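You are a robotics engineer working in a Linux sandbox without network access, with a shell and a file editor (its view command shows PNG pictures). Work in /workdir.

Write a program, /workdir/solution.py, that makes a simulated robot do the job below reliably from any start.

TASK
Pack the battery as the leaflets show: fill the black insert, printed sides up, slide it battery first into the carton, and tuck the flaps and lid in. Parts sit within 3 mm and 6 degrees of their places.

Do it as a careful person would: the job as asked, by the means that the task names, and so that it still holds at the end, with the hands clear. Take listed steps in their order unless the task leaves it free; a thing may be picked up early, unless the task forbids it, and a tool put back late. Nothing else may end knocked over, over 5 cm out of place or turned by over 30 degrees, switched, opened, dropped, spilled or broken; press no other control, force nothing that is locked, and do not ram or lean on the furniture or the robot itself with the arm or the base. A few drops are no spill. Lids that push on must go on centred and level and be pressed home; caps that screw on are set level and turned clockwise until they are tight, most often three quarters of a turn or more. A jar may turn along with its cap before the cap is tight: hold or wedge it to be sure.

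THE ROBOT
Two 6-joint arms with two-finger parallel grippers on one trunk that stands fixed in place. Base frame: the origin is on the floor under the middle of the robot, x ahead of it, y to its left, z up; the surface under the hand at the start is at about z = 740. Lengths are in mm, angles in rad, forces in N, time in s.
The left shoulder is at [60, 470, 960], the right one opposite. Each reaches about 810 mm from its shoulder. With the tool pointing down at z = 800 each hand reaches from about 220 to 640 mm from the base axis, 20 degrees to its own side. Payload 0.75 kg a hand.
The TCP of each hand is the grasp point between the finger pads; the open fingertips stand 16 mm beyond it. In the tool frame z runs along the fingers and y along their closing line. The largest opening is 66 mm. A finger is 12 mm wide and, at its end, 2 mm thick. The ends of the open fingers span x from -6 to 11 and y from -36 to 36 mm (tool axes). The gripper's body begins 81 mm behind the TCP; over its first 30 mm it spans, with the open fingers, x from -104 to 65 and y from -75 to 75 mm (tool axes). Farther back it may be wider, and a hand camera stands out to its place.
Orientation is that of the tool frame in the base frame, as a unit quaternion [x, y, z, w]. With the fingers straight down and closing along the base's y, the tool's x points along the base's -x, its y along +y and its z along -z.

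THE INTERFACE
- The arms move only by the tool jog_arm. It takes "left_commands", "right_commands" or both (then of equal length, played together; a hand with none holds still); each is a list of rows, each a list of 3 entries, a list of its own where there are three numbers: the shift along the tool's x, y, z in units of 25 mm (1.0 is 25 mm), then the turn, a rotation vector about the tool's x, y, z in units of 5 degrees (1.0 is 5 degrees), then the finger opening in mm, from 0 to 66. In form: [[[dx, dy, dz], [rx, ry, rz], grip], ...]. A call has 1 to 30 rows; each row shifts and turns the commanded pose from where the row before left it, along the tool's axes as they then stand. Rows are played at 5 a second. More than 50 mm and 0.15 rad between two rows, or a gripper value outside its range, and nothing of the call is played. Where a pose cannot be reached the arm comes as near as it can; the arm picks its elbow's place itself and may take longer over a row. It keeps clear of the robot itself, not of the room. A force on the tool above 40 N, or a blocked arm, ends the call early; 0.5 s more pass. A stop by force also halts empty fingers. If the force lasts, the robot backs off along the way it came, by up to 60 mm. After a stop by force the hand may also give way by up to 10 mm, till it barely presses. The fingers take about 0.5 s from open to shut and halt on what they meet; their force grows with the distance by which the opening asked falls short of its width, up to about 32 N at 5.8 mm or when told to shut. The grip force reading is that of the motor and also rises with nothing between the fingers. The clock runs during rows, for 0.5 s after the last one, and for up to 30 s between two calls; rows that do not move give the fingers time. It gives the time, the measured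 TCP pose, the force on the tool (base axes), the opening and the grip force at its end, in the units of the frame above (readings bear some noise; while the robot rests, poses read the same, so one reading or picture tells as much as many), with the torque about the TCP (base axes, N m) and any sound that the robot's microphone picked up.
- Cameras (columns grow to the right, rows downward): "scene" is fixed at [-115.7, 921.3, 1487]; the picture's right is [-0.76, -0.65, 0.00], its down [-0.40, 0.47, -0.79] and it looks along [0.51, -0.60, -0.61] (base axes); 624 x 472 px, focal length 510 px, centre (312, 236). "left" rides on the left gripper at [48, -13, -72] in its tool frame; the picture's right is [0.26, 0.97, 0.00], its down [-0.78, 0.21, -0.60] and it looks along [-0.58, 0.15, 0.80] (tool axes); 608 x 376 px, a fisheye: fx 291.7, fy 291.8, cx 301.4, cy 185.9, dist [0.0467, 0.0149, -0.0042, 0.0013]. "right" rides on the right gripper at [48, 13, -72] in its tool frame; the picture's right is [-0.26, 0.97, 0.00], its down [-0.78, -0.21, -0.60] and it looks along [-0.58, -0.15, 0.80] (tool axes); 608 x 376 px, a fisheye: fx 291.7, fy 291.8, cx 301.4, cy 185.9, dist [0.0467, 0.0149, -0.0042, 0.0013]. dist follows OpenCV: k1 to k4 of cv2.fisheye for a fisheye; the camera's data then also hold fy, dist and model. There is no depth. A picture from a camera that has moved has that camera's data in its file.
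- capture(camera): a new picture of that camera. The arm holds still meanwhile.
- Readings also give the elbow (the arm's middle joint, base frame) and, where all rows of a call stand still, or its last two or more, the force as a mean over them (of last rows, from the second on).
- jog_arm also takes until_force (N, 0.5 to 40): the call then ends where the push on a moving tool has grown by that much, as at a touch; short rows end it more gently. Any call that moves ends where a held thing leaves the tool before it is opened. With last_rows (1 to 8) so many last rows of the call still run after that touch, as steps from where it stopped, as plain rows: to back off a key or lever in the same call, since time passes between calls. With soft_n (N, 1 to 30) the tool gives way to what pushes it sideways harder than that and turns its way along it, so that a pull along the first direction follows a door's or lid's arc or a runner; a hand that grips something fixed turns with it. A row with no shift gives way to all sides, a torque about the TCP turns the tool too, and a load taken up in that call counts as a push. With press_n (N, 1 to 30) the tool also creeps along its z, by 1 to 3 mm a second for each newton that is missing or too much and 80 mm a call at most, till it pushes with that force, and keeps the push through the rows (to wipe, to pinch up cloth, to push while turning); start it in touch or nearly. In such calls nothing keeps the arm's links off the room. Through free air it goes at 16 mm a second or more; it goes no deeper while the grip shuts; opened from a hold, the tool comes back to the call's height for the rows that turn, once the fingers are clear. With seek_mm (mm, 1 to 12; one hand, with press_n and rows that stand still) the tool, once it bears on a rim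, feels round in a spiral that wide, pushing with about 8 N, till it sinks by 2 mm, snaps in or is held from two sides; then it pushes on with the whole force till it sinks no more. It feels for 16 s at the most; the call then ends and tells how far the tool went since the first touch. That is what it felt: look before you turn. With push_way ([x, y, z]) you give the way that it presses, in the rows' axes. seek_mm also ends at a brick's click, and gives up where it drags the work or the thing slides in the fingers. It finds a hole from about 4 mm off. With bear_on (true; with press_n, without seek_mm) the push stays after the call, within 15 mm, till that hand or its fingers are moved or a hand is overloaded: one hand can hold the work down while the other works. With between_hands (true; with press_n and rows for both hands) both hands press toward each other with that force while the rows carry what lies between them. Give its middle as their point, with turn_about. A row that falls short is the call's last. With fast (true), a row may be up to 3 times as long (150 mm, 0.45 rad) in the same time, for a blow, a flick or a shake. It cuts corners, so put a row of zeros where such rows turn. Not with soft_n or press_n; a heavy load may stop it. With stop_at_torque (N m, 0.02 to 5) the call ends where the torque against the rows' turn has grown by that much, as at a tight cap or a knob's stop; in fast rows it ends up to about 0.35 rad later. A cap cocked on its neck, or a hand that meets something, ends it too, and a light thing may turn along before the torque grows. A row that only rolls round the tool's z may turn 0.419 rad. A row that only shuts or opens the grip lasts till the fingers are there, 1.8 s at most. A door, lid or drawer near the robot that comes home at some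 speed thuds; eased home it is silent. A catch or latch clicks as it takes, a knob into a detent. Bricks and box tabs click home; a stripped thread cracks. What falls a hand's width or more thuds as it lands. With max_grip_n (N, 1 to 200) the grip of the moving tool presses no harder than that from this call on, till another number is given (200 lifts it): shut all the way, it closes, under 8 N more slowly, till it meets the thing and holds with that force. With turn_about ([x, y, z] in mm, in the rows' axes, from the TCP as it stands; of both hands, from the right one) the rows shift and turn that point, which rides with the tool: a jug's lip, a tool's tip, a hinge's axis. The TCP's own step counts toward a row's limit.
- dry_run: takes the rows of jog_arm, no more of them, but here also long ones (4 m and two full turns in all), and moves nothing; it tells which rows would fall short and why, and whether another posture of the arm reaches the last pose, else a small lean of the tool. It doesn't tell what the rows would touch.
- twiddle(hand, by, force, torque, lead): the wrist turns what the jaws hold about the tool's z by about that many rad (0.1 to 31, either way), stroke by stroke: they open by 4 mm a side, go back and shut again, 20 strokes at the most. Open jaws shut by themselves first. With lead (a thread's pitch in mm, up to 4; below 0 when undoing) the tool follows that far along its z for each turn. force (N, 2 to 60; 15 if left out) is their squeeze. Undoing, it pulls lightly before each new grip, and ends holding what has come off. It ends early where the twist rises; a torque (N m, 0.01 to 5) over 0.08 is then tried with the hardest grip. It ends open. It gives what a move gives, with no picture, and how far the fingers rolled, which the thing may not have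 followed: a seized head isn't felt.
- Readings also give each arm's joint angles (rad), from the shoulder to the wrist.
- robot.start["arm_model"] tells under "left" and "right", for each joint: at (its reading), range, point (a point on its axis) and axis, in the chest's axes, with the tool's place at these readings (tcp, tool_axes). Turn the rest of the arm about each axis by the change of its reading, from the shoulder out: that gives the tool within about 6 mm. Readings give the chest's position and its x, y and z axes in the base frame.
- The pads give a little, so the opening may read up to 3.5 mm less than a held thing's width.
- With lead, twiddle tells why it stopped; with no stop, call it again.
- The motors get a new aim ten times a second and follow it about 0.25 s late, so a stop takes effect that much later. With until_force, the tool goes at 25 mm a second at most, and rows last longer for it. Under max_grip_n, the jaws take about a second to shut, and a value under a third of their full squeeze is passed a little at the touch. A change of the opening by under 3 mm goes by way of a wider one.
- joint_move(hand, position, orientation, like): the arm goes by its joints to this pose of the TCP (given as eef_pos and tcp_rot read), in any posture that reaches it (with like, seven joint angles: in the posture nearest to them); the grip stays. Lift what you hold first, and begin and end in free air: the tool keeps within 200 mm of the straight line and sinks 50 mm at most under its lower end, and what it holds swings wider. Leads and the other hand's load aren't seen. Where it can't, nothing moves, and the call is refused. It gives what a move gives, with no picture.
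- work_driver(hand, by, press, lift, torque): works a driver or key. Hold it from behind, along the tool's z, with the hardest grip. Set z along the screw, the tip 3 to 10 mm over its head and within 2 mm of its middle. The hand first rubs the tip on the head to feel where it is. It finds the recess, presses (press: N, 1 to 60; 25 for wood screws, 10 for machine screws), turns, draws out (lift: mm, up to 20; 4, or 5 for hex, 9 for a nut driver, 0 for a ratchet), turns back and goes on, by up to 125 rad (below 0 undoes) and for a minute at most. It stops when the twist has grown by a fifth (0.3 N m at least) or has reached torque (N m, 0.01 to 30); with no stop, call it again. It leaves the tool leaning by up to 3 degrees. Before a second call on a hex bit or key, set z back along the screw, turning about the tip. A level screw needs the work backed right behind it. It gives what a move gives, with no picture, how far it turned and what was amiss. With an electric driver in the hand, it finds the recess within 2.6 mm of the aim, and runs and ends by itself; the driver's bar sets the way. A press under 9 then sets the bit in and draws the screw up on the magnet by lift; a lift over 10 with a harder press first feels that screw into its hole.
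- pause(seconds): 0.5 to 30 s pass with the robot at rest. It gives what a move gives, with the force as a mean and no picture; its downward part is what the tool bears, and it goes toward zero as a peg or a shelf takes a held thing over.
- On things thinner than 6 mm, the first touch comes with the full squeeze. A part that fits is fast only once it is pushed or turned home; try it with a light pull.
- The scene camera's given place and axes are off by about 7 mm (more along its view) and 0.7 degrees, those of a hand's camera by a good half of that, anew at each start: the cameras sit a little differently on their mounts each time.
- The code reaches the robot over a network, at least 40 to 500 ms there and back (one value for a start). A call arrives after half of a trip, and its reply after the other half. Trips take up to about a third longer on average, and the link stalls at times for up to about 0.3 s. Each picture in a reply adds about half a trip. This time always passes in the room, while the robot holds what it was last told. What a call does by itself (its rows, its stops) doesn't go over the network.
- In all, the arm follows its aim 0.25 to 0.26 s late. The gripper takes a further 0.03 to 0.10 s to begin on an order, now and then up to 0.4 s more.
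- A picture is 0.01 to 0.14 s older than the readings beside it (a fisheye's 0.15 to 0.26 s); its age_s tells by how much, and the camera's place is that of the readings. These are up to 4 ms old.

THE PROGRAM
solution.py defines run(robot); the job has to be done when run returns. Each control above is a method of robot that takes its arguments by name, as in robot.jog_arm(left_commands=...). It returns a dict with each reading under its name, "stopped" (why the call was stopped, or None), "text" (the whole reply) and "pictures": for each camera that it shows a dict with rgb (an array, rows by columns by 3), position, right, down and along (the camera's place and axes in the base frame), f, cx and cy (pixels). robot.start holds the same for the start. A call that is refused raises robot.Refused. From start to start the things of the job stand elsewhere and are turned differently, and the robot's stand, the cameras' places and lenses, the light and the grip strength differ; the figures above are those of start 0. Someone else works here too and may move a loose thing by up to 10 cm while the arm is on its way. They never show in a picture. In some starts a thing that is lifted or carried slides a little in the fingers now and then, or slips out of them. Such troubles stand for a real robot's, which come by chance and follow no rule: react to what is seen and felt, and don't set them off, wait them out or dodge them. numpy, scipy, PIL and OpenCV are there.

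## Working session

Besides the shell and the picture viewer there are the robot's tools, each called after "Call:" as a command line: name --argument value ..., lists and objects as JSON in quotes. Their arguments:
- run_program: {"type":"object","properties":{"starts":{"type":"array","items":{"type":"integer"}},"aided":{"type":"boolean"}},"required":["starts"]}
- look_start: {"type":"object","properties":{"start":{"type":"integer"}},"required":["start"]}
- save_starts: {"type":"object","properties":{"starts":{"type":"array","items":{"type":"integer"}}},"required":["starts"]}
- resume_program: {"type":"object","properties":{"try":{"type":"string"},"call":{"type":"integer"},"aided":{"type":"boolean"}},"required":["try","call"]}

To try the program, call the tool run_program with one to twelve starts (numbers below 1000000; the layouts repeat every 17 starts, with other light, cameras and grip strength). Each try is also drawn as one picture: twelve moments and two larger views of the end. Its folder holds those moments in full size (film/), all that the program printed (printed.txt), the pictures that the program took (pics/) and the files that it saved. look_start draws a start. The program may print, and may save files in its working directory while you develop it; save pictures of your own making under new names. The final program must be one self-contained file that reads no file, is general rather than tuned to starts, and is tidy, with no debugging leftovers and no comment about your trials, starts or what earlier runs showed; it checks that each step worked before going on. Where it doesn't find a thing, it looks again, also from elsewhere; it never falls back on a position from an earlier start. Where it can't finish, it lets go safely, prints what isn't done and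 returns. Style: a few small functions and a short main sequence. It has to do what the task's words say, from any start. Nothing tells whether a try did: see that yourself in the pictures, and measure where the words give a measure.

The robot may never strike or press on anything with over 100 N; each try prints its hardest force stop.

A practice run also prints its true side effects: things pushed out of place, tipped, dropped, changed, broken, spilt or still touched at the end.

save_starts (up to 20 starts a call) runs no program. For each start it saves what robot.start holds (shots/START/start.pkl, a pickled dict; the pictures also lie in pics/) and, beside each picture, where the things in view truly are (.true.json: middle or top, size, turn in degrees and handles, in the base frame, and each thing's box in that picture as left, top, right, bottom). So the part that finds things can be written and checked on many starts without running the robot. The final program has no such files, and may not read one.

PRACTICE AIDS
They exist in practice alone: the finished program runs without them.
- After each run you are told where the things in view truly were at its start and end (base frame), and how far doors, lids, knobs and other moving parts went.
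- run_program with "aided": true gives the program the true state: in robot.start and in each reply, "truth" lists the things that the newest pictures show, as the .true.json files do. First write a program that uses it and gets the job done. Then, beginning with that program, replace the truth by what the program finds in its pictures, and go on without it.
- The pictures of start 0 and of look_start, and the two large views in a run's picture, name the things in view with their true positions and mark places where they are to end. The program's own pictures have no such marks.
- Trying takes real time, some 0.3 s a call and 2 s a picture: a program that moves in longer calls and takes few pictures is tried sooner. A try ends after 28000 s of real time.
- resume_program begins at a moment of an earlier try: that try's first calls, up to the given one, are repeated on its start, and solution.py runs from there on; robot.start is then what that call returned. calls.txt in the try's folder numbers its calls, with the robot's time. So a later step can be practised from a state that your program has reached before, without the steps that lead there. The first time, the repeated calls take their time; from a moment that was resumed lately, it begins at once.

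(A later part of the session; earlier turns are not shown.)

```bash
cd /workdir && cmp solution.py final_116.py && echo same && wc -l solution.py && cat src/g_job.py
```

```text
same
1313 solution.py


# ---------------------------------------------------------------- filling the insert

def survey(cell):
    """Find the carton, the insert, the parts rest and the parts on it."""
    cell.search(cell.carton)
    cell.calibrate(cell.left, cell.carton)
    cell.search(cell.insert)
    cell.search(cell.rest, lambda place: heading(place) < 0 and apart(Thing(REST, place), cell.insert, -20))
    cell.parts = [Thing(shape, cell.rest.pose @ stand, seat) for shape, stand, seat in CONTENTS]
    for part in cell.parts:
        find_part(cell, part)
    if all(norm((part.pose - part.home)[:2, 3]) > 20 for part in cell.parts):
        cell.rest.pose = level(cell.parts[-1].pose @ inv(CONTENTS[-1][1]))
        raise Trouble("the parts rest is not under the parts")


def find_part(cell, part):
    """Find a part and whether it lies in its pocket; a strip pack at its twin's empty pocket takes that one."""
    twins = [other for other in cell.parts if other is not part and other.shape is part.shape]
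    view = cell.search(part, lambda place: all(twin.lost or norm((place - cell.place(twin))[:2, 3]) > 7 for twin in twins))
    for twin in twins:
        if not twin.seated and norm((cell.insert.pose @ twin.seat - part.pose)[:2, 3]) < 17:
            part.seat, twin.seat = twin.seat, part.seat
    part.seated = cell.on_insert(part.pose) and lies_in_pocket(cell, view, part)


def lies_in_pocket(cell, view, part):
    cell.sight(view, cell.insert, 5)
    fit, twist, _ = view.align(inv(view.pose) @ cell.insert.pose @ part.seat, part.shape.on_black, IN_POCKET, 5, 36)
    risen = (apply(motion(twist), part.shape.corners) - part.shape.corners)[:, 2].max()
    return fit > .7 and abs(twist[5]) < 5 and np.less([abs(twist[:2]).max(), risen], SEATED[part.shape]).all()


def check_seats(cell, view, parts):
    """Make sure that these parts lie in their pockets."""
    strays = [part for part in parts if not lies_in_pocket(cell, view, part)]
    for part in strays:
        cell.lose(part)
    if strays:
        raise Trouble("the %s does not lie in its pocket" % strays[0].shape.name)


def find_strays(cell):
    """Find what has fallen or been moved; a booklet that may cover a stray strip pack goes back on the rest."""
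    *strips, booklet, battery = cell.parts
    if cell.insert.lost:
        cell.search(cell.insert)
        for part in cell.parts:
            if cell.on_insert(cell.place(part), 20) and depth(cell.carton, cell.insert.pose) < 0:
                cell.lose(part)
    for part in (battery, booklet):
        if part.lost:
            find_part(cell, part)
    if booklet.seated:
        return
    if cell.on_insert(booklet.pose, 20) and not all(strip.seated for strip in strips):
        stand = cell.rest.pose @ CONTENTS[2][1]
        cell.put_down(take(cell, booklet, stand), stand)
    for strip in strips:
        if strip.lost:
            find_part(cell, strip)


def merit(cell, parts, things, shift):
    """How well parts could be put into their pockets, and the insert into the carton, if some things were shifted."""
    places = [thing.pose for thing in things]
    for thing in things:
        thing.pose = shift @ thing.pose
    merits = [cell.choose(part, GRIPS[part.shape], cell.insert.pose @ part.seat)[0] for part in parts]
    merits.append(cell.choose(cell.insert, FULL_GRIPS, entry(cell.carton, 0), entry(cell.carton, 90))[0])
    for thing, place in zip(things, places):
        thing.pose = place
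    return np.maximum(merits, -60).sum()


def set_out_insert(cell, parts):
    """Bring the insert to where it is out of the way of these parts and their pockets are within easy reach, unless it lies well."""
    def worth(place):
        return merit(cell, parts, [insert, *riders], place @ inv(was))

    def handling(place):
        return cell.choose(insert, GRIPS[INSERT], place)[0]

    insert, was, riders = cell.insert, cell.insert.pose, [part for part in parts if cell.on_insert(part.pose)]
    places = [cell.rest.pose @ pose(along, -aside) for aside in (190, 150, 120) for along in range(-150, 101, 50)]
    places = [pose(*place[:2, 3], TABLE, yaw=heading(place)) for place in places if apart(Thing(INSERT, place), cell.carton, 80)
              and all(part in riders or apart(Thing(INSERT, place), part, 5) for part in parts)]
    best = max(places, default=insert.home, key=lambda place: worth(place) + handling(place))
    lies_well = (worth(was) > worth(best) - (20 if insert.grips_tried else 8)
                 and abs(heading(was) + 90) < 30 and insert.doubt is LEVEL and apart(insert, cell.carton, 45))
    if not lies_well and handling(best) > -np.inf:
        arm = cell.pick(insert, GRIPS[INSERT], best)
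        cell.put_down(arm, best)
        for part in riders:
            part.pose = best @ inv(was) @ part.pose
        cell.sight(cell.look(arm), insert)


def nudge(cell, part):
    """Move a part into its pocket, if that is near, or down from what it leans on, or to where the fingers get round it."""
    def room(shift):
        farthest = pose(*shift + 8 * shift / norm(shift)) @ part.pose
        return min(0, 2 + cell.clearance(apply(farthest, grid(3, 1 / 6).reshape(-1, 3) * part.shape.size), part).min())

    seat, downhill = cell.insert.pose @ part.seat, part.pose[:2, 2]
    if norm((seat - part.pose)[:2, 3]) < 30 and norm(between(seat, part.pose)[3:]) < 30:
        shifts = [(seat - part.pose)[:2, 3]]
    elif norm(downhill) > .2:
        shifts = sorted([far * downhill / norm(downhill) for far in (20, 10, 4)], key=room, reverse=True)
    else:
        shifts = [far * side for far in (28, -28, 12, -12, 50, -50) for side in part.pose[:2, :2].T]
        shifts.sort(key=lambda shift: 20 * room(shift) + merit(cell, [part], [part], pose(*shift)), reverse=True)
    by_edge = [shift for shift in shifts if cell.choose(part, cell.pushes(part, shift))[0] > -np.inf]
    shift = (by_edge + shifts)[0]
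    way = shift / norm(shift)
    if by_edge:
        cell.stroke(part, [pose(), pose(*shift + 12 * way)], cell.pushes(part, shift))
    elif part.shape is BOOKLET and cell.on_insert(part.pose):
        cell.stroke(part, CIRCLES)
    else:
        cell.stroke(part, 2 * [pose(*far * way, rise - far * way @ downhill) for far, rise in ((-4, 5), (-4, -3), (14, -3), (14, 5))])
    part.pose = pose(*shift) @ level(part.pose)
    cell.lose(part)
    raise Trouble("the %s had to be nudged" % part.shape.name)


def take(cell, part, goal):
    """Pick a part up to bring it to a goal, unless it leans steeply or is hemmed in; gives the arm."""
    if part.grips_tried:
        cell.inspect(part)
    if part.pose[2, 2] < .92 or cell.choose(part, GRIPS[part.shape], goal)[0] == -np.inf:
        nudge(cell, part)
    return cell.pick(part, GRIPS[part.shape], goal)


def fill(cell, part):
    """Put a part into its pocket."""
    def over_pocket(height=0):
        return up(cell.release_pose(arm, insert.pose @ part.seat), height)

    insert = cell.insert
    arm = take(cell, part, insert.pose @ part.seat)
    cell.travel(arm, over_pocket(25) @ pose(-18), 780)
    cell.sight(cell.check_hold(arm), insert)
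    arm.move(over_pocket(8))
    cell.track(cell.check_hold(arm), insert)
    if part.shape is BATTERY:
        arm.settle(over_pocket(8))
    arm.move(over_pocket(), step=5)
    arm.settle(over_pocket())
    cell.release(arm, insert.pose @ part.seat)
    part.seated = True
    check_seats(cell, cell.look(arm), [twin for twin in cell.parts if twin.shape is part.shape and twin.seated])


def rub_in(cell, strips, booklet):
    """Rub the booklet round, so that strip packs that have jumped under it slip back and let it lie flat."""
    check_seats(cell, cell.stroke(booklet, CIRCLES), [booklet])
    for strip in strips:
        strip.lost, strip.seated = False, True


# ---------------------------------------------------------------- loading the carton

def mouth(carton):
    """The frame of the carton's mouth: on its lower edge, with y into the carton."""
    return carton.pose @ pose(0, 99, 0, yaw=180)


def entry(carton, deep, lift=2.6):
    """The insert's pose when its battery end is so deep in the carton."""
    return mouth(carton) @ pose(0, deep - 93.5, lift, yaw=-90)


def depth(carton, place):
    """How deep the battery end of an insert is in the carton's mouth; below zero it is outside."""
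    aside, deep, height = apply(inv(mouth(carton)) @ place, [-93.5, 0, 0])
    return deep if abs(aside) < 20 and height > -6 else -99


def fingertip(x, y, z, pitch=20):
    """The pose of the shut hand, its camera toward the carton, with the leading corner of its tip at a point."""
    return pose(x, y, z, pitch=pitch, yaw=-90) @ pose(4.8)


def sight_carton(cell, hand):
    """Look at the carton's mouth from a hand pose in the mouth's frame."""
    cell.travel(cell.left, mouth(cell.carton) @ hand, 805)
    view = cell.look(cell.left)
    cell.sight(view, cell.carton, 12)
    return view


def sight_mouth(cell):
    cell.left.grip = 0
    return sight_carton(cell, fingertip(0, -25, 80, 22))


def slide_in(cell, arm, goal):
    """Slide the held insert to a depth; where it catches, draw back and try higher and lower."""
    for higher in (0, 1.5, -1.3, 2.7):
        if higher:
            arm.move(entry(cell.carton, reached - 6, 2.4 + higher) @ inv(arm.hold), step=4, free=False)
        arm.move(entry(cell.carton, goal, 2.4 + higher) @ inv(arm.hold), step=4, free=False)
        reached = depth(cell.carton, arm.pose @ arm.hold)
        if reached > goal - 7:
            return reached
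    if reached < 15:
        arm.move(entry(cell.carton, -25) @ inv(arm.hold), step=4, free=False)
    raise Trouble("the insert catches in the carton's mouth")


def bring_to_mouth(cell):
    """Carry the full insert by its middle rib and line it up before the carton; gives the arm."""
    for hand in (pose(0, 20, 100, pitch=25, yaw=-90), pose(20, 0, 50, pitch=10, yaw=-90)):
        sight_carton(cell, hand)
    arm = cell.pick(cell.insert, FULL_GRIPS, entry(cell.carton, 90))
    cell.travel(arm, entry(cell.carton, -45, 6) @ inv(arm.hold), 785)
    for goal, lift in ((-12, 4), (-3, 2.6), (-3, 2.6)):
        cell.track(cell.check_hold(arm), cell.carton)
        arm.move(entry(cell.carton, goal, lift) @ inv(arm.hold), step=4)
    arm.settle(entry(cell.carton, -3) @ inv(arm.hold), .8)
    return arm


def slide(cell, arm, *goals):
    """Slide the held insert to these depths and let go of it."""
    for goal in goals:
        reached = slide_in(cell, arm, goal)
    arm.move(arm.pose, free=False)
    cell.release(arm, entry(cell.carton, reached, 1))


def take_tail(cell):
    """Grip the half inserted insert by its tail, which may have sunk, and level it; gives the arm."""
    if cell.insert.doubt is LEVEL:
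        cell.belief.forget(cell.insert, TIPPED)
        cell.insert.doubt = TIPPED
    arm = cell.grasp(cell.insert, TAIL_GRIPS, entry(cell.carton, 160))
    arm.move(entry(cell.carton, depth(cell.carton, cell.insert.pose)) @ inv(arm.hold), step=3, free=False)
    cell.track(cell.check_hold(arm, False), cell.carton)
    return arm


def fill_insert(cell):
    """Put in the parts that are not yet in their pockets; of the strip packs, one that lies in the other's way goes first."""
    *strips, booklet, battery = cell.parts
    strips.sort(key=lambda strip: (not cell.on_insert(strip.pose), -round(strip.pose[2, 3] / 8)))
    loose = [part for part in (*strips, booklet, battery) if not part.seated]
    if loose:
        set_out_insert(cell, loose)
    if booklet.seated and strips[0].lost:
        rub_in(cell, strips, booklet)
    for part in loose:
        if not part.seated:
            fill(cell, part)


def load_carton(cell):
    """Do what is still to do till the full insert is so far in that it can't tip the carton."""
    if depth(cell.carton, cell.insert.pose) > 115:
        return
    find_strays(cell)
    if depth(cell.carton, cell.insert.pose) < 0:
        fill_insert(cell)
        slide(cell, bring_to_mouth(cell), 11, 45, 97)
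    slide(cell, take_tail(cell), 160)


def push_home(cell):
    """Push the insert in with the shut fingertips. Each stroke starts low and rises, to lift the insert where it catches."""
    def pusher(y, rise=0):
        height, pitch = np.interp(y, [-110, -50, -15, 0], [-1, 5, 5, 6]), np.interp(y, [-110, -15, 0], [15, 25, 35])
        return mouth(cell.carton) @ fingertip(0, y, height + rise, pitch)

    arm, reached = cell.left, depth(cell.carton, cell.insert.pose) - 192
    for _ in range(8):
        sight_mouth(cell)
        arm.move(pusher(reached - 15, 25), pusher(reached - 15))
        arm.move(pusher(reached - 4), pusher(min(reached + 26, 10), 3.5), step=6, free=False)
        reached = (inv(mouth(cell.carton)) @ arm.pose @ pose(-4.8))[1, 3]
        arm.move(pusher(reached - 15, 3), pusher(reached - 25, 35))
        if reached > 0:
            return
    raise Trouble("the insert does not go all the way in")


# ---------------------------------------------------------------- shutting the carton

def open_flaps(cell):
    """The sides whose flaps still stand out over the mat."""
    view = sight_mouth(cell)
    beside = np.array([[(side * (54 + out / 4), -out, z) for out in (8, 10, 12) for z in (9, 11, 13)] for side in (1, -1)])
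    green = np.median(tones(view.colours(mouth(cell.carton), beside))[..., 1], axis=1)
    return [side for side, tone in zip((1, -1), green) if tone < .9]


def fold_flaps(cell):
    """Sweep each side flap round into the mouth."""
    arm = cell.left
    arm.grip = 0
    for side in (1, -1):
        sight_carton(cell, fingertip(side * 72, 0, 46, 22))
        at = mouth(cell.carton)
        arm.move(at @ fingertip(side * 72, -8, 8), step=6)
        arm.move(*[at @ fingertip(side * x, y, 8) for x, y in ((58, -9), (50, -8), (44, -5), (43, 0), (43, 3))], step=5, free=False)
        arm.move(at @ fingertip(side * 36, -20, 10), at @ fingertip(side * 30, -20, 35), step=8)
    if open_flaps(cell):
        raise Trouble("a side flap still stands open")


def white_band(cell):
    """From where to where along the carton the white lid and its tongue show from above."""
    view = sight_mouth(cell)
    ys = np.arange(-24, 16, .25)
    points = np.array([[(x, y, 19) for x in range(8, 44, 3)] for y in ys])
    white = np.median(view.colours(mouth(cell.carton), points).min(2), axis=1)
    band = ys[white > .6 * white.max()]
    return band.min(), band.max()


def tuck_lid(cell):
    """Scoop the tongue up with one leaning finger and bend it over, then raise the lid from below and press it shut."""
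    arm, finger = cell.left, pose(roll=38) @ pose(0, 29, 0)
    arm.grip = 58
    sight_carton(cell, pose(0, -40, 35) @ finger)
    at = mouth(cell.carton)
    arm.move(at @ pose(0, -41, -23) @ finger, step=8)
    for stroke in (((-20, -23), (-22, -16), (-25, -9), (-25, 0), (-23, 7), (-19, 13), (-14, 15), (-10, 13), (-7.5, 9)),
                   ((-28, 15), (-28, -7)),
                   ((-14, -6), (-13, 0), (-11, 4), (-9, 6.5), (-7, 8), (-5, 8.5), (7, 8.5))):
        arm.move(*[at @ pose(0, y, z) @ finger for y, z in stroke], step=4, free=False)
    arm.move(at @ pose(0, -18, 10) @ finger, at @ pose(0, -22, 35) @ finger, step=8)
    outer, inner = white_band(cell)
    if outer < -8 or inner > 2.5:
        raise Trouble("the lid is not tucked in")
```

```bash
cd /workdir && cat ver.py && cat dev/z3.py && cat src/h_main.py && ls
```

```text
# ver.py run [first count] -> v/a.png : full insert, flaps, lid of each try
import sys,glob,cv2,numpy as np
runs=sorted(glob.glob('runs/%s_start*'%sys.argv[1]),key=lambda r:int(r.split('start')[1]))
if len(sys.argv)>2: runs=runs[int(sys.argv[2]):][:int(sys.argv[3])]
rows=[]
for r in runs:
    P=sorted(glob.glob(r+'/pics/*.png'),key=lambda p:int(p.split('/')[-1].split('_')[0]))
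    row=[]
    for i,box in ((-15,(100,0,520,260)),(-12,(100,0,520,260)),(-3,(150,40,470,238)),(-1,(150,40,470,238))):
        im=cv2.imread(P[i]);x0,y0,x1,y1=box
        im=cv2.resize(im[y0:y1,x0:x1],(350,217),interpolation=cv2.INTER_CUBIC)
        cv2.putText(im,r.split('start')[1]+' '+P[i].split('/')[-1][:-4],(4,14),0,.45,(0,255,255),1);row.append(im)
    rows.append(np.hstack(row))
cv2.imwrite('v/a.png',np.vstack(rows))
# bend the lid down before tucking it, to practise that
_persist3 = persist
def persist(cell, step, tries):
    if step is tuck_lid:
        far = np.random.default_rng(int(abs(np.sum(cell.robot.start['left_eef_pos'])) * 1000)).uniform(118, 160)
        arm = cell.left; sight_mouth(cell); at = mouth(cell.carton)
        arc = [at @ fingertip(0, -20 * np.sin(a), 20 * np.cos(a), 30) for a in np.radians(np.linspace(75, far, 7))]
        arm.move(arc[0]); arm.move(*arc[1:], step=4, free=False); arm.move(*arc[::-1], step=8, free=False)
        sight_mouth(cell); print('bent to %.0f:' % far, angles())
    return _persist3(cell, step, tries)
_run = run
def run(robot):
    _run(robot)
run = guarded(run)
# ---------------------------------------------------------------- the job

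def persist(cell, step, tries):
    """Do a step; after a trouble, let go and try again."""
    reason = None
    for _ in range(tries):
        try:
            if reason:
                print("Trying again:", reason)
                cell.let_go()
            if cell.carton.lost:
                cell.search(cell.carton)
            return step(cell)
        except (Trouble, cell.robot.Refused) as trouble:
            reason = trouble
    raise Trouble("%s (%s)" % (step.__name__.replace("_", " "), reason))


def run(robot):
    cell = Cell(robot)
    try:
        for step, tries in ((survey, 3), (load_carton, 20), (push_home, 3), (fold_flaps, 4), (tuck_lid, 5)):
            persist(cell, step, tries)
        cell.travel(cell.left, pose(330, 430, 990))
        print("The battery is packed.")
    except (Trouble, robot.Refused) as trouble:
        with suppress(Trouble, robot.Refused):
            cell.let_go()
        print("Not done:", trouble)
ang.py
bench.py
build.py
dev
drops.py
dry.py
e1.py
e2.py
e3.py
e4.py
e5.py
ed.py
expo.py
fake.py
fin.py
final_063.py
final_087.py
final_097.py
final_116.py
final_pre111.py
final_pre113.py
final_pre114.py
final_pre115.py
fit_fing.py
fit_fing2.py
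fit_ins.py
fit_ins0.py
fit_sag.py
fl.py
gr.py
hp.py
hp2.py
hp3.py
ip.py
jq.py
kinerr.py
lid.py
mf.py
mk6.sh
mkl.py
mont.py
multi.py
noise.py
notes.py
off.py
pics
rb.py
rect0.py
runs
sf.py
shots
show.py
showfit.py
sj.py
solution.py
src
src_v1
src_v10
src_v11
src_v12
src_v2
src_v3
src_v4
src_v5
src_v6
src_v7
src_v8
src_v9
st.py
start0
summ.py
t1.py
t10.py
t11.py
t12.py
t13.py
t14.py
t15.py
t16.py
t17.py
t18.py
t19.py
t2.py
t20.py
t21.py
t22.py
t23.py
t24.py
t25.py
t26.py
t27.py
t28.py
t29.py
t3.py
t30.py
t31.py
t32.py
t4.py
t40.py
t41.py
t42.py
t43.py
t44.py
t45.py
t46.py
t47.py
t48.py
t49.py
t5.py
t50.py
t51.py
t52.py
t53.py
t54.py
t55.py
t56.py
t57.py
t58.py
t59.py
t6.py
t60.py
t61.py
t62.py
t63.py
t64.py
t65.py
t66.py
t67.py
t68.py
t7.py
t70.py
t71.py
t72.py
t73.py
t74.py
t75.py
t8.py
t80.py
t81.py
t82.py
t83.py
t9.py
tools.py
tr.py
trh.py
v
ver.py
```

```bash
cd /workdir && sed -i 's/(-15,(100/(-17,(100/; s/(-12,(100/(-14,(100/' ver.py && python3 ver.py 116 0 5 && cp v/a.png v/a1.png && python3 ver.py 116 5 5 && cp v/a.png v/a2.png && ls runs/116_start88/pics | sort -n | tail -22 | tr '\n' ' '
```

```text
295_left.json 295_left.png 297_left.json 297_left.png 299_left.json 299_left.png 307_left.json 307_left.png 314_left.json 314_left.png 320_left.json 320_left.png 325_left.json 325_left.png 331_left.json 331_left.png 336_left.json 336_left.png 338_left.json 338_left.png 347_left.json 347_left.png 
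```

View /workdir/v/a1.png

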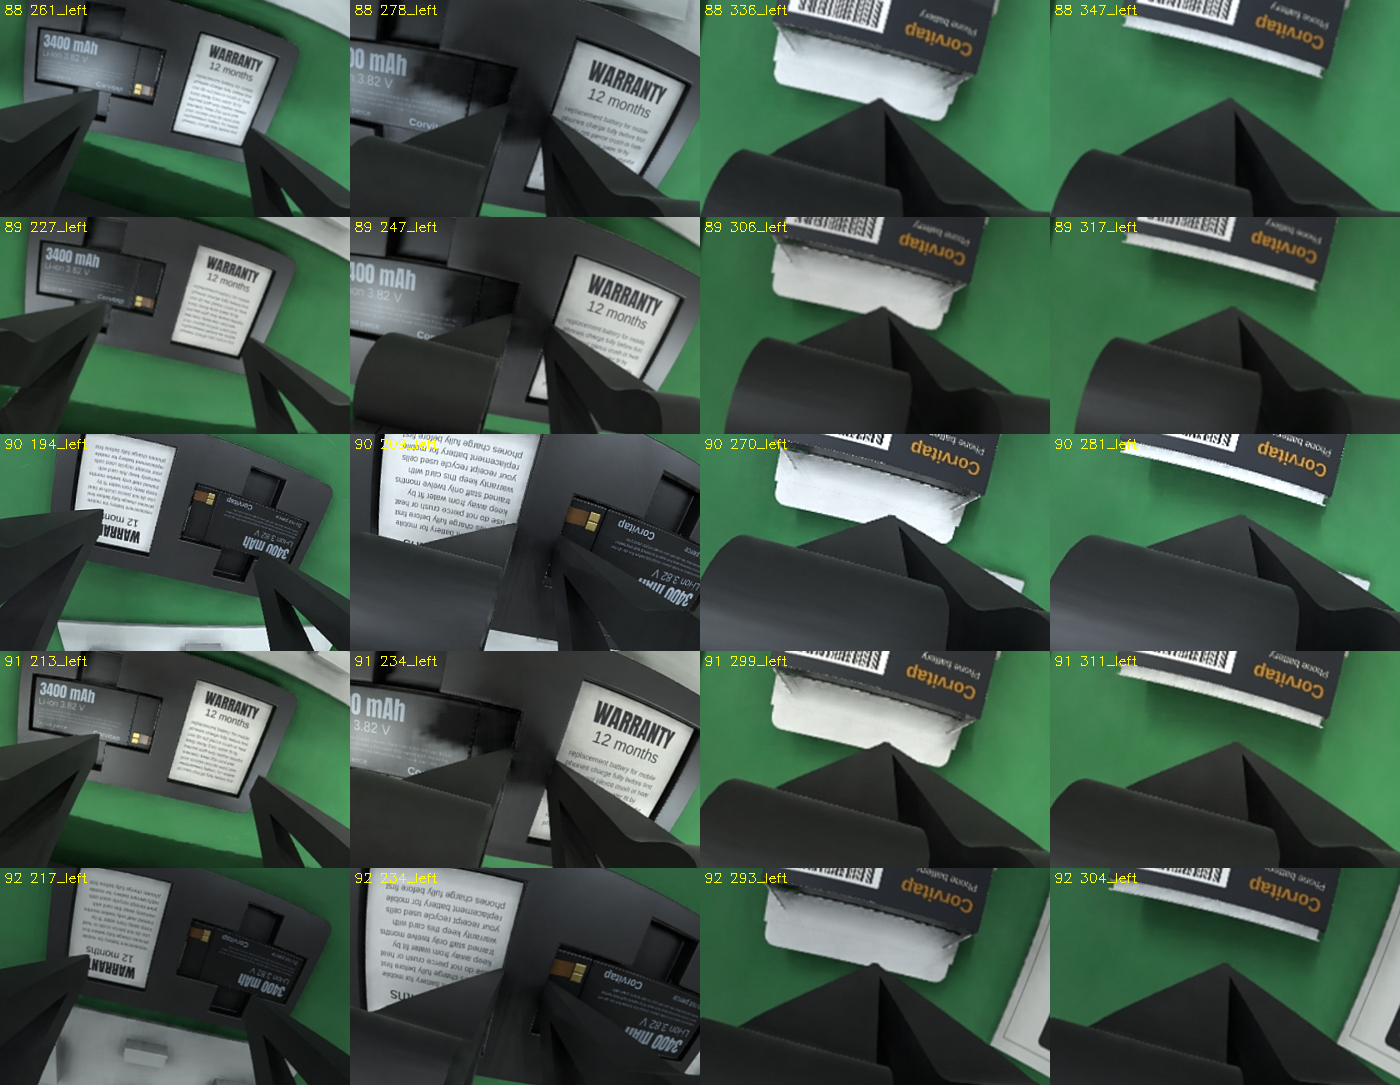

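View /workdir/v/a2.png

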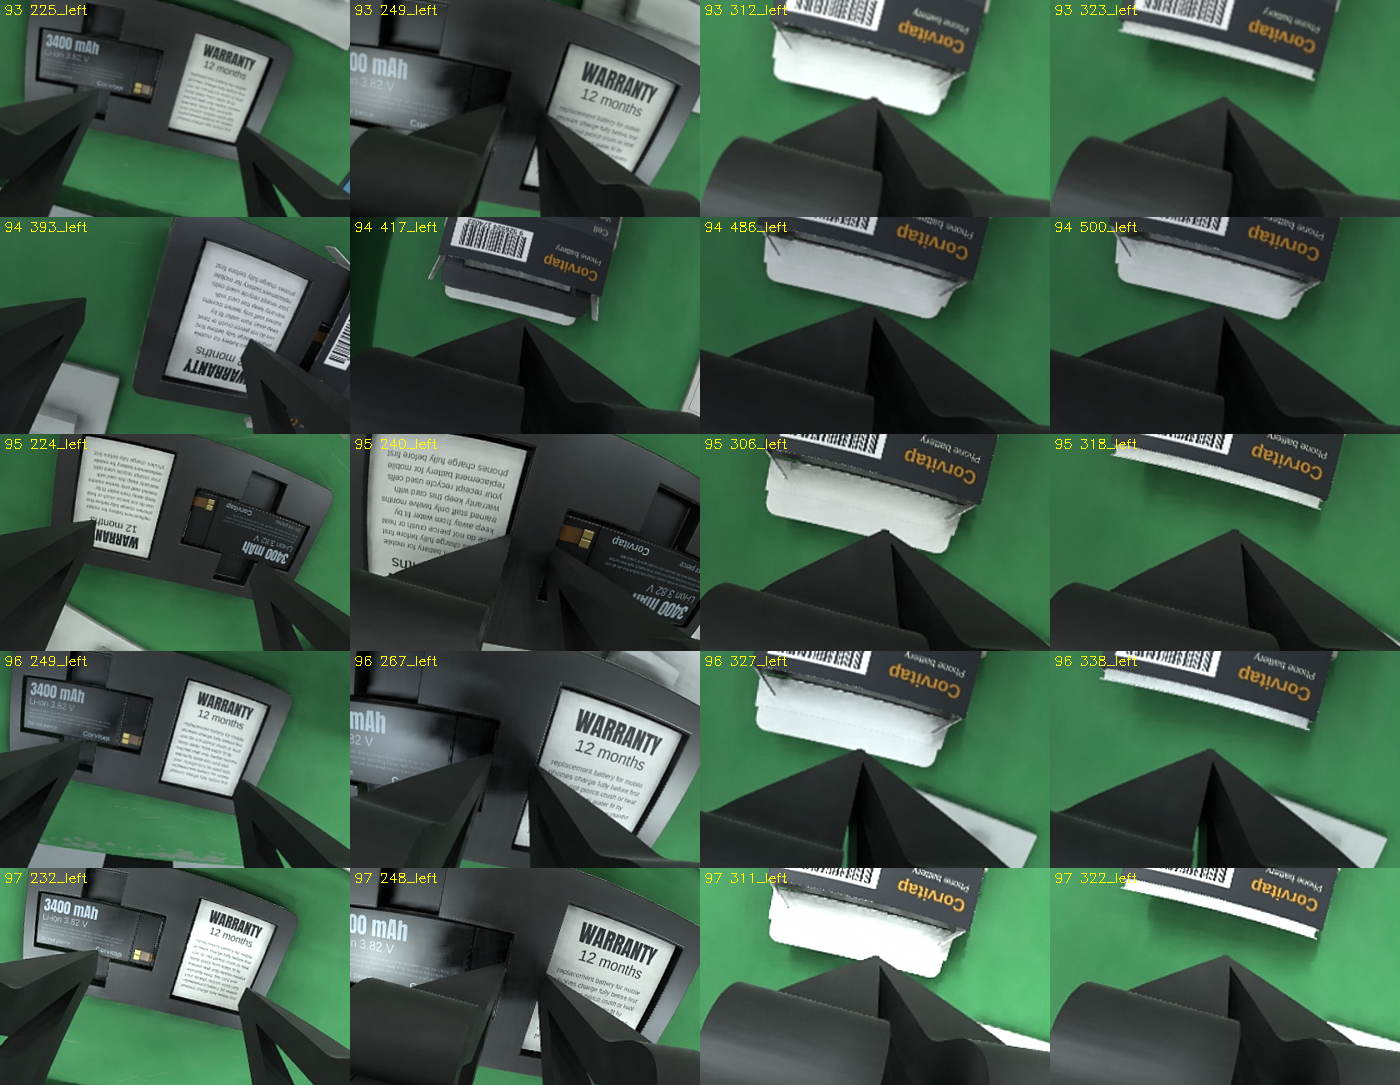

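```bash
cd /workdir && cat build.py && grep -n "def angles" -A14 -r dev/*.py | head -40 && sed -n 1,140p src/b_arm.py && cat t83.py
```

```text
# build.py main.py [run checkpoint]  -> solution.py with hooks;  build.py final -> clean program
import sys,glob,pickle
s=''.join(open(f).read() for f in sorted(glob.glob('src/*.py')))
if sys.argv[1]!='final':
    s+=open('dev/dbg.py').read()
    if len(sys.argv)>2:
        c=[r for t,r in pickle.load(open('runs/%s/log.pkl'%sys.argv[2],'rb')) if t=='check' and r['name']==sys.argv[3]][-1]
        s+='RESUME = (%d, "%s")\n'%(c['call'],c['blob']);print('resume at call',c['call'])
    s+=open('dev/'+sys.argv[1]).read()
open('solution.py','w').write(s.rstrip()+'\n');compile(s,'solution.py','exec')
dev/dbg.py:66:def angles():
dev/dbg.py-67-    T = LAST['r'].get('truth') or []
dev/dbg.py-68-    f = lambda n: ' '.join('%.0f' % t['now'] for t in sorted([t for t in T if t['name'] == n], key=lambda t: t['pivot'][0]))
dev/dbg.py-69-    return 'flaps %s lid %s tongue %s' % (f('dust flap'), f('carton lid'), f('tuck tongue'))
dev/dbg.py-70-
dev/dbg.py-71-NAMES = {'insert': 'pocket insert', 'parts rest': 'parts rest', 'strip pack': 'adhesive strip pack', 'booklet': 'warranty booklet', 'battery': 'replacement battery', 'carton': 'open battery carton'}
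dev/dbg.py-72-NOTES = []
dev/dbg.py-73-def note(*a):
dev/dbg.py-74-    s = ' '.join(str(v) for v in a); log('note', text=s, call=CALLS[0])
dev/dbg.py-75-    if VERBOSE: print('#%d' % CALLS[0], s)
dev/dbg.py-76-VERBOSE = False
dev/dbg.py-77-def eul(T): return np.r_[T[:3, 3], Rotation.from_matrix(T[:3, :3]).as_euler('xyz', degrees=True)]
dev/dbg.py-78-_align = View.align
dev/dbg.py-79-def _a(self, T, edges, *a):
dev/dbg.py-80-    r = _align(self, T, edges, *a); LAST['T'] = T @ motion(r[1])
# ---------------------------------------------------------------- moving

class Arm:
    """One arm. Its joints read off by `offsets`, which the pictures correct as the job goes on."""

    def __init__(self, robot, side):
        self.robot, self.side, s = robot, side, SIDE[side]
        self.offsets = np.zeros(6)
        self.trim = np.zeros((2, 6))
        self.camera = TCP @ pose(48, -12.8 * s, -71.8)
        self.camera[:3, :3] = TCP[:3, :3] @ Rotation.from_matrix(np.transpose(
            [[.2562 * s, .9666, 0], [-.7755, .2056 * s, -.5968], [-.577, .1527 * s, .8024]])).as_matrix()
        self.camera_doubt = np.diag([3, 3, 4, .25, .25, .25]) ** 2
        self.grip, self.travel, self.calibrated = 66, 0, False
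        self.load, self.hold = None, None           # the thing in the hand, and its pose there
        self.read(robot.start)
        self.aim = self.q

    def read(self, reply):
        s = SIDE[self.side]
        angles = np.array(reply[self.side + "_joint angles"])[[0, 1, 3, 4, 5, 6]]
        self.q = angles * [-s, 1, 1, -s, 1, -s] - [0, 0, np.pi / 2, 0, 0, 0]
        self.width = reply[self.side + "_gripper_width"]

    def correct(self, change):
        self.offsets = self.offsets + change

    @property
    def pose(self):
        return links(self.side, self.q + self.offsets)[-1]

    def solve(self, target):
        return joints(self.side, target) - self.offsets

    def slack(self, *targets):
        """How far the joints stay from their ends at these poses; below zero one is out of reach."""
        q = np.array([self.solve(target) for target in targets])
        return np.minimum(q - LOWEST, HIGHEST - q).min()

    def jump(self, target):
        """Go through free air by the joints; this also sets the robot's aim to a known pose."""
        self.aim = self.solve(target)
        tool = links(self.side, self.aim)[-1] @ TCP
        self.travel += norm(between(self.pose, target)[:3])
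        self.read(self.robot.joint_move(hand=self.side, position=tool[:3, 3].tolist(),
                                        orientation=Rotation.from_matrix(tool[:3, :3]).as_quat().tolist()))

    def send(self, aims, **options):
        """Play joint aims as rows, with more rows where a step is too long."""
        tools = [links(self.side, self.aim)[-1] @ TCP]
        for aim in aims:
            size = norm(between(tools[-1], links(self.side, aim)[-1] @ TCP) / [40, 40, 40, 7.5, 7.5, 7.5])
            tools += [links(self.side, q)[-1] @ TCP for q in np.linspace(self.aim, aim, 2 + int(size))[1:]]
            self.aim = aim
        steps = [between(a, b) for a, b in zip(tools, tools[1:])]
        rows = [[(step[:3] / 25).tolist(), (step[3:] / 5).tolist(), self.grip] for step in steps]
        for chunk in np.array_split(np.arange(len(rows)), 1 + (len(rows) - 1) // 30):
            reply = self.robot.jog_arm(**{self.side + "_commands": [rows[i] for i in chunk]}, **options)
            self.read(reply)
            if reply["stopped"] or "out of reach" in reply["text"]:
                self.aim = self.q + sag_and_friction(self.side, self.q)[0]
                raise Trouble("the arm was stopped: %s" % (reply["stopped"] or "out of reach"))

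    def follow(self, path, free=True):
        """Go through joint readings, each joint led by its sag and friction, and end at ease."""
        aims, at, way = [], self.q, np.zeros(6)
        for q in path:
            way = np.where(abs(q - at) > 6e-4, np.sign(q - at), way)
            at = np.where(abs(q - at) > 6e-4, q, at)
            sag, friction = sag_and_friction(self.side, q)
            aims.append(q + sag + self.trim[0] + way * (friction + self.trim[1]))
        self.send(aims + 2 * aims[-1:] + [q + sag + self.trim[0]])
        miss = np.clip(path[-1] - self.q, -.01, .01) * free
        self.trim = np.clip(self.trim + [.2 * miss * abs(way), .04 * miss * way], [[-.005], [-.002]], [[.005], [.002]])

    def move(self, *targets, step=25, free=True):
        """Move the fingertips in straight lines, by about `step` mm a row."""
        if self.slack(*targets) < -.02:
            raise Trouble("a place is out of the arm's reach")
        path, start = [self.q], self.pose
        for target in targets:
            first, last = path[-1] + self.offsets, joints(self.side, target)
            length = max(norm(between(start, target)[:3]), 220 * abs(last - first).max())
            for share in .5 - .5 * np.cos(np.linspace(0, np.pi, 2 + int(1.4 * length / step))[1:]):
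                hand = links(self.side, first + share * (last - first))[-1]
                hand[:3, 3] = start[:3, 3] + share * (target - start)[:3, 3]
                path.append(self.solve(hand).clip(LOWEST, HIGHEST))
            start, self.travel = target, self.travel + length
        self.follow(path[1:], free)

    def settle(self, target, within=.3):
        """Bring the fingertips to a place: to its height with the whole arm, the rest of the way with the wrist."""
        for _ in range(8):
            if (abs(target - self.pose)[:3, 3] < [2, 2, .6]).all() and norm(between(target, self.pose)[3:]) < .8:
                break
            self.follow([self.solve(target)])
        if norm((target - self.pose)[:3, 3]) > 5:
            raise Trouble("the hand has met something")
        for _ in range(10):
            miss = (target - self.pose)[:2, 3]
            if abs(miss).max() < within:
                break
            sway = (self.pose[:3, :3] @ jacobian(self.side, self.q, self.pose)[:3])[:2, 3:5]
            self.send([self.aim + np.r_[0, 0, 0, np.linalg.solve(sway, .6 * miss), 0]])

    def holds(self):
        """Whether something keeps the fingers from shutting as far as they were told."""
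        self.send([self.aim] * 3)
        return self.width > self.grip + 2

    def fingers(self, opening, force=200, rows=3):
        self.grip = float(np.clip(opening, 0, 66))
        self.send([self.aim] * rows, max_grip_n=force)


from off import *
arm=Arm(Rb,'left')
C=[(320,340),(320,390),(320,440),(320,490),(370,340),(370,440),(370,490),(370,540),(420,440),(420,490),(470,390)]
def row(name,f): print('%-28s'%name,*['%5.2f'%arm.slack(*[mouth(Thing(CARTON,pose(x,y,FIXTURE,yaw=180)))@h for h in f]) for x,y in C])
for r in (38,44,48,52,56): row('front roll %d'%r,[pose(0,y,z)@pose(roll=r)@pose(0,29,0) for y,z in ((-41,-23),(-20,-23),(-25,0))])
for yaw in (-90,90):
  for r in (30,38,-30,-38):
    f=pose(yaw=yaw)@pose(roll=r)@pose(0,29*np.sign(r),0)
    side=np.sign(f[0,2])
    row('side yaw %d roll %d s%d'%(yaw,r,side),[pose(side*x,y,z)@f for x,y,z in ((62,-12,-24),(46,-12,-24),(46,-16,0))])
for yaw in (0,180):
  for p in (40,-30,-40):
    f=pose(yaw=yaw,pitch=p); side=np.sign(f[0,2])
    row('side yaw %d pitch %d s%d'%(yaw,p,side),[pose(side*x,y,z)@f for x,y,z in ((62,-12,-24),(46,-12,-24),(46,-16,0))])
print(pose(roll=38)[:3,2], LOWEST,HIGHEST)
```

```bash
cd /workdir && grep -n "def clearance" -A22 src/f_cell.py; grep -n "def travel" -A22 src/f_cell.py; grep -n "def hand_points\|def outline_of_hand\|^def .*hand" -A16 src/*.py | head -70; grep -n "^REST" -B2 -A8 src/c_shapes.py
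```

```text
54:    def clearance(self, points, *but):
55-        """How high points stand over the table and over the things on it."""
56-        gaps = [points[:, 2] - TABLE]
57-        for thing in (self.rest, self.insert, *self.parts):
58-            if thing in self.belief.members and not thing.lost and thing not in but:
59-                local = apply(inv(self.place(thing)), points)
60-                gaps.append(local[:, 2] - thing.shape.top(local))
61-        return np.min(gaps, axis=0)
62-
63-    def edges(self, thing, place, marks=False):
64-        """The edges, or only the marks, of a thing at a place, but for those under the stand, in the carton or by the rest's rim."""
65-        edges = thing.shape.marks if marks else thing.shape.on_black if self.on_insert(place) else thing.shape.edges
66-        points = apply(place, edges[:, :3])
67-        in_carton = (thing is self.insert) & (CARTON.top(apply(inv(self.carton.pose), points), 8) > 0)
68-        outer, inner = (REST.top(apply(inv(self.rest.pose), points), margin) > 0 for margin in (4.5, -4.5))
69-        by_rim = (thing in self.parts) & outer & ~inner
70-        return edges[(points[:, 0] > PLATFORM[0] + 6) & ~in_carton & ~by_rim]
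71-
72-    def track(self, view, thing, reach=5, start=np.zeros(6)):
73-        """Correct a thing's pose from a picture; tells whether the thing shows near where it was."""
74-        T, edges = inv(view.pose) @ thing.pose, self.edges(thing, thing.pose)
75-        if not len(edges):
76-            return False
163:    def travel(self, arm, target, height=800):
164-        """Go to a pose through free air; the other arm makes room, and the hand turns where nothing is near."""
165-        other = self.right if arm is self.left else self.left
166-        if other.pose[2, 3] < 980:
167-            other.move(up(other.pose, max(0, 830 - other.pose[2, 3])), pose(330, 430 * SIDE[other.side], 990))
168-        start, turns = arm.pose, abs(arm.solve(target)[5] - arm.q[5]) > .6
169-        if arm.load:
170-            start = self.way_out(start @ arm.hold, arm.load.shape) @ start
171-        way = [up(T, max(0, (810 if turns else height) - T[2, 3])) for T in (start, target)]
172-        if turns:
173-            lane = [pose(np.clip(T[0, 3], 325, max(325, self.rest.pose[0, 3] - 45)) - T[0, 3]) @ T for T in way]
174-            way[1:1] = [T for T in lane if arm.slack(T) > 0]
175-        arm.move(start, *way, target, step=4 if arm.load is self.insert and self.parts[0].seated else 25)
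176-
177-    def choose(self, thing, ways, *goals):
178-        """The merit of the best way to take a thing and hold it at its goals, the arm, and the grip."""
179-        best = -np.inf, None, None
180-        for way in sorted(ways, key=lambda way: way.awkwardness):
181-            if AT_EASE - way.awkwardness > best[0]:
182-                grip = self.fit_in(thing, way)
183-                for arm, cost in ((self.left, grip.awkwardness), (self.right, grip.awkwardness + 4)):
184-                    merit = min(ease(arm, place @ grip.hand, self.rest) for place in (self.place(thing), *goals)) - cost
185-                    best = max(best, (merit, arm, grip), key=lambda option: option[0])
src/a_core.py:83:def joints(side, hand):
src/a_core.py-84-    """The joint angles of a hand pose; beyond reach the arm is stretched toward it."""
src/a_core.py-85-    wrist = inv(shoulder(side)) @ hand @ inv(TIPS)
src/a_core.py-86-    x, y, z = wrist[:3, 3]
src/a_core.py-87-    waist, out, span, upper = np.arctan2(y, x), np.hypot(x, y), norm([x, y, z]), norm(UPPER_ARM)
src/a_core.py-88-    rise = np.arctan2(z, out) + np.arccos(min((upper**2 + span**2 - FOREARM**2) / (2 * upper * span), 1))
src/a_core.py-89-    lift = np.arctan2(UPPER_ARM[2], UPPER_ARM[0]) - rise
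src/a_core.py-90-    droop = -np.arctan2(z - upper * np.sin(rise), out - upper * np.cos(rise))
src/a_core.py-91-    M = Rotation.from_euler("ZY", [waist, droop]).as_matrix().T @ wrist[:3, :3]
src/a_core.py-92-    return np.array([waist, lift, droop - lift, np.arctan2(M[1, 0], -M[2, 0]),
src/a_core.py-93-                     np.arccos(np.clip(M[0, 0], -1, 1)), np.arctan2(M[0, 1], M[0, 2])])
src/a_core.py-94-
src/a_core.py-95-
src/a_core.py-96-def jacobian(side, q, frame):
src/a_core.py-97-    """How a frame that rides on the hand moves, in its own axes, for each joint."""
src/a_core.py-98-    columns = []
src/a_core.py-99-    for link, (_, axis) in zip(links(side, q), JOINTS):
--
src/e_grips.py:39:def ease(arm, hand, rest):
src/e_grips.py-40-    """How well an arm reaches a pose and the air over it; at -inf it doesn't."""
src/e_grips.py-41-    x, _, z = apply(hand, HAND).T
src/e_grips.py-42-    behind = apply(inv(rest.pose) @ hand, HAND)[:, 1]
src/e_grips.py-43-    room = np.min([np.maximum(x - PLATFORM[0], z - PLATFORM[1]), z - PEDESTALS - 8,
src/e_grips.py-44-                   LEAFLETS[0] + LEAFLETS[1] * (z - TABLE) - behind + 5])
src/e_grips.py-45-    slack = arm.slack(hand, up(hand, 35)) if room > 0 else 0
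src/e_grips.py-46-    return min(100 * slack, 8 + room, AT_EASE) if slack > .015 else -np.inf
src/e_grips.py-47-
src/e_grips.py-48-
src/e_grips.py-49-def apart(a, b, gap):
src/e_grips.py-50-    """Whether the outlines of two things leave a gap."""
src/e_grips.py-51-    def box(thing):
src/e_grips.py-52-        return thing.pose[:2, 3].tolist(), (thing.shape.size[:2] + float(gap)).tolist(), heading(thing.pose)
src/e_grips.py-53-    return cv2.rotatedRectangleIntersection(box(a), box(b))[0] == cv2.INTERSECT_NONE
src/e_grips.py-54-
src/e_grips.py-55-
--
src/g_job.py:188:def sight_carton(cell, hand):
src/g_job.py-189-    """Look at the carton's mouth from a hand pose in the mouth's frame."""
src/g_job.py-190-    cell.travel(cell.left, mouth(cell.carton) @ hand, 805)
src/g_job.py-191-    view = cell.look(cell.left)
src/g_job.py-192-    cell.sight(view, cell.carton, 12)
src/g_job.py-193-    return view
src/g_job.py-194-
src/g_job.py-195-
src/g_job.py-196-def sight_mouth(cell):
src/g_job.py-197-    cell.left.grip = 0
src/g_job.py-198-    return sight_carton(cell, fingertip(0, -25, 80, 22))
src/g_job.py-199-
src/g_job.py-200-
src/g_job.py-201-def slide_in(cell, arm, goal):
src/g_job.py-202-    """Slide the held insert to a depth; where it catches, draw back and try higher and lower."""
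src/g_job.py-203-    for higher in (0, 1.5, -1.3, 2.7):
src/g_job.py-204-        if higher:
64-               [((-118, 118, -74, 74), MAT), ((-96, 96, -53, 53), (60, 60, 62))],
65-               [(BOOKLET_POCKET, 7.2), (around(50, 17.5, 51, 29), 4.2), (around(50, -17.5, 51, 29), 4.2), (BATTERY_POCKET, 7.1), (SLOT, 3)])
66:REST = Shape("parts rest", (290, 110, 6), [frame((-145, 145, -55, 55), 6, -BRIGHTER, corner=3, gap=6)], [],
67-             [((-175, 175, -85, 85), MAT), ((-145, 145, -55, 55), PLATE)],
68-             [(around(*block), 20.5) for block in ((10, 30, 34, 14), (10, -30, 34, 14), (100, 0, 36, 50), (-90, 0, 60, 21))])
69-BARS = [(-21.3, 10.7, -9.9, -2.6), (-21.3, 10.7, 2.6, 9.9)]
70-STRIP = Shape("strip pack", (48, 26, 2), [outline((-23.8, 23.8, -12.9, 12.9), 2, GREENER, gap=2)],
71-              [edge((12.7, -12, 2), (12.7, 12, 2), BRIGHTER / 2, gap=2)] + [frame(bar, 2, -BRIGHTER / 2, gap=2) for bar in BARS],
72-              [((-24, 24, -13, 13), (90, 50, 160)), ((12.7, 24, -13, 13), (225, 165, 205))] + [(bar, WHITE) for bar in BARS])
73-TITLE = (-19.1, 18.6, 22.8, 31.3)
74-BOOKLET = Shape("booklet", (56, 72, 3), [frame((-28, 28, -36, 36), 3, -2 * BRIGHTER, gap=2)], [frame(TITLE, 3, BRIGHTER, gap=2)],
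```

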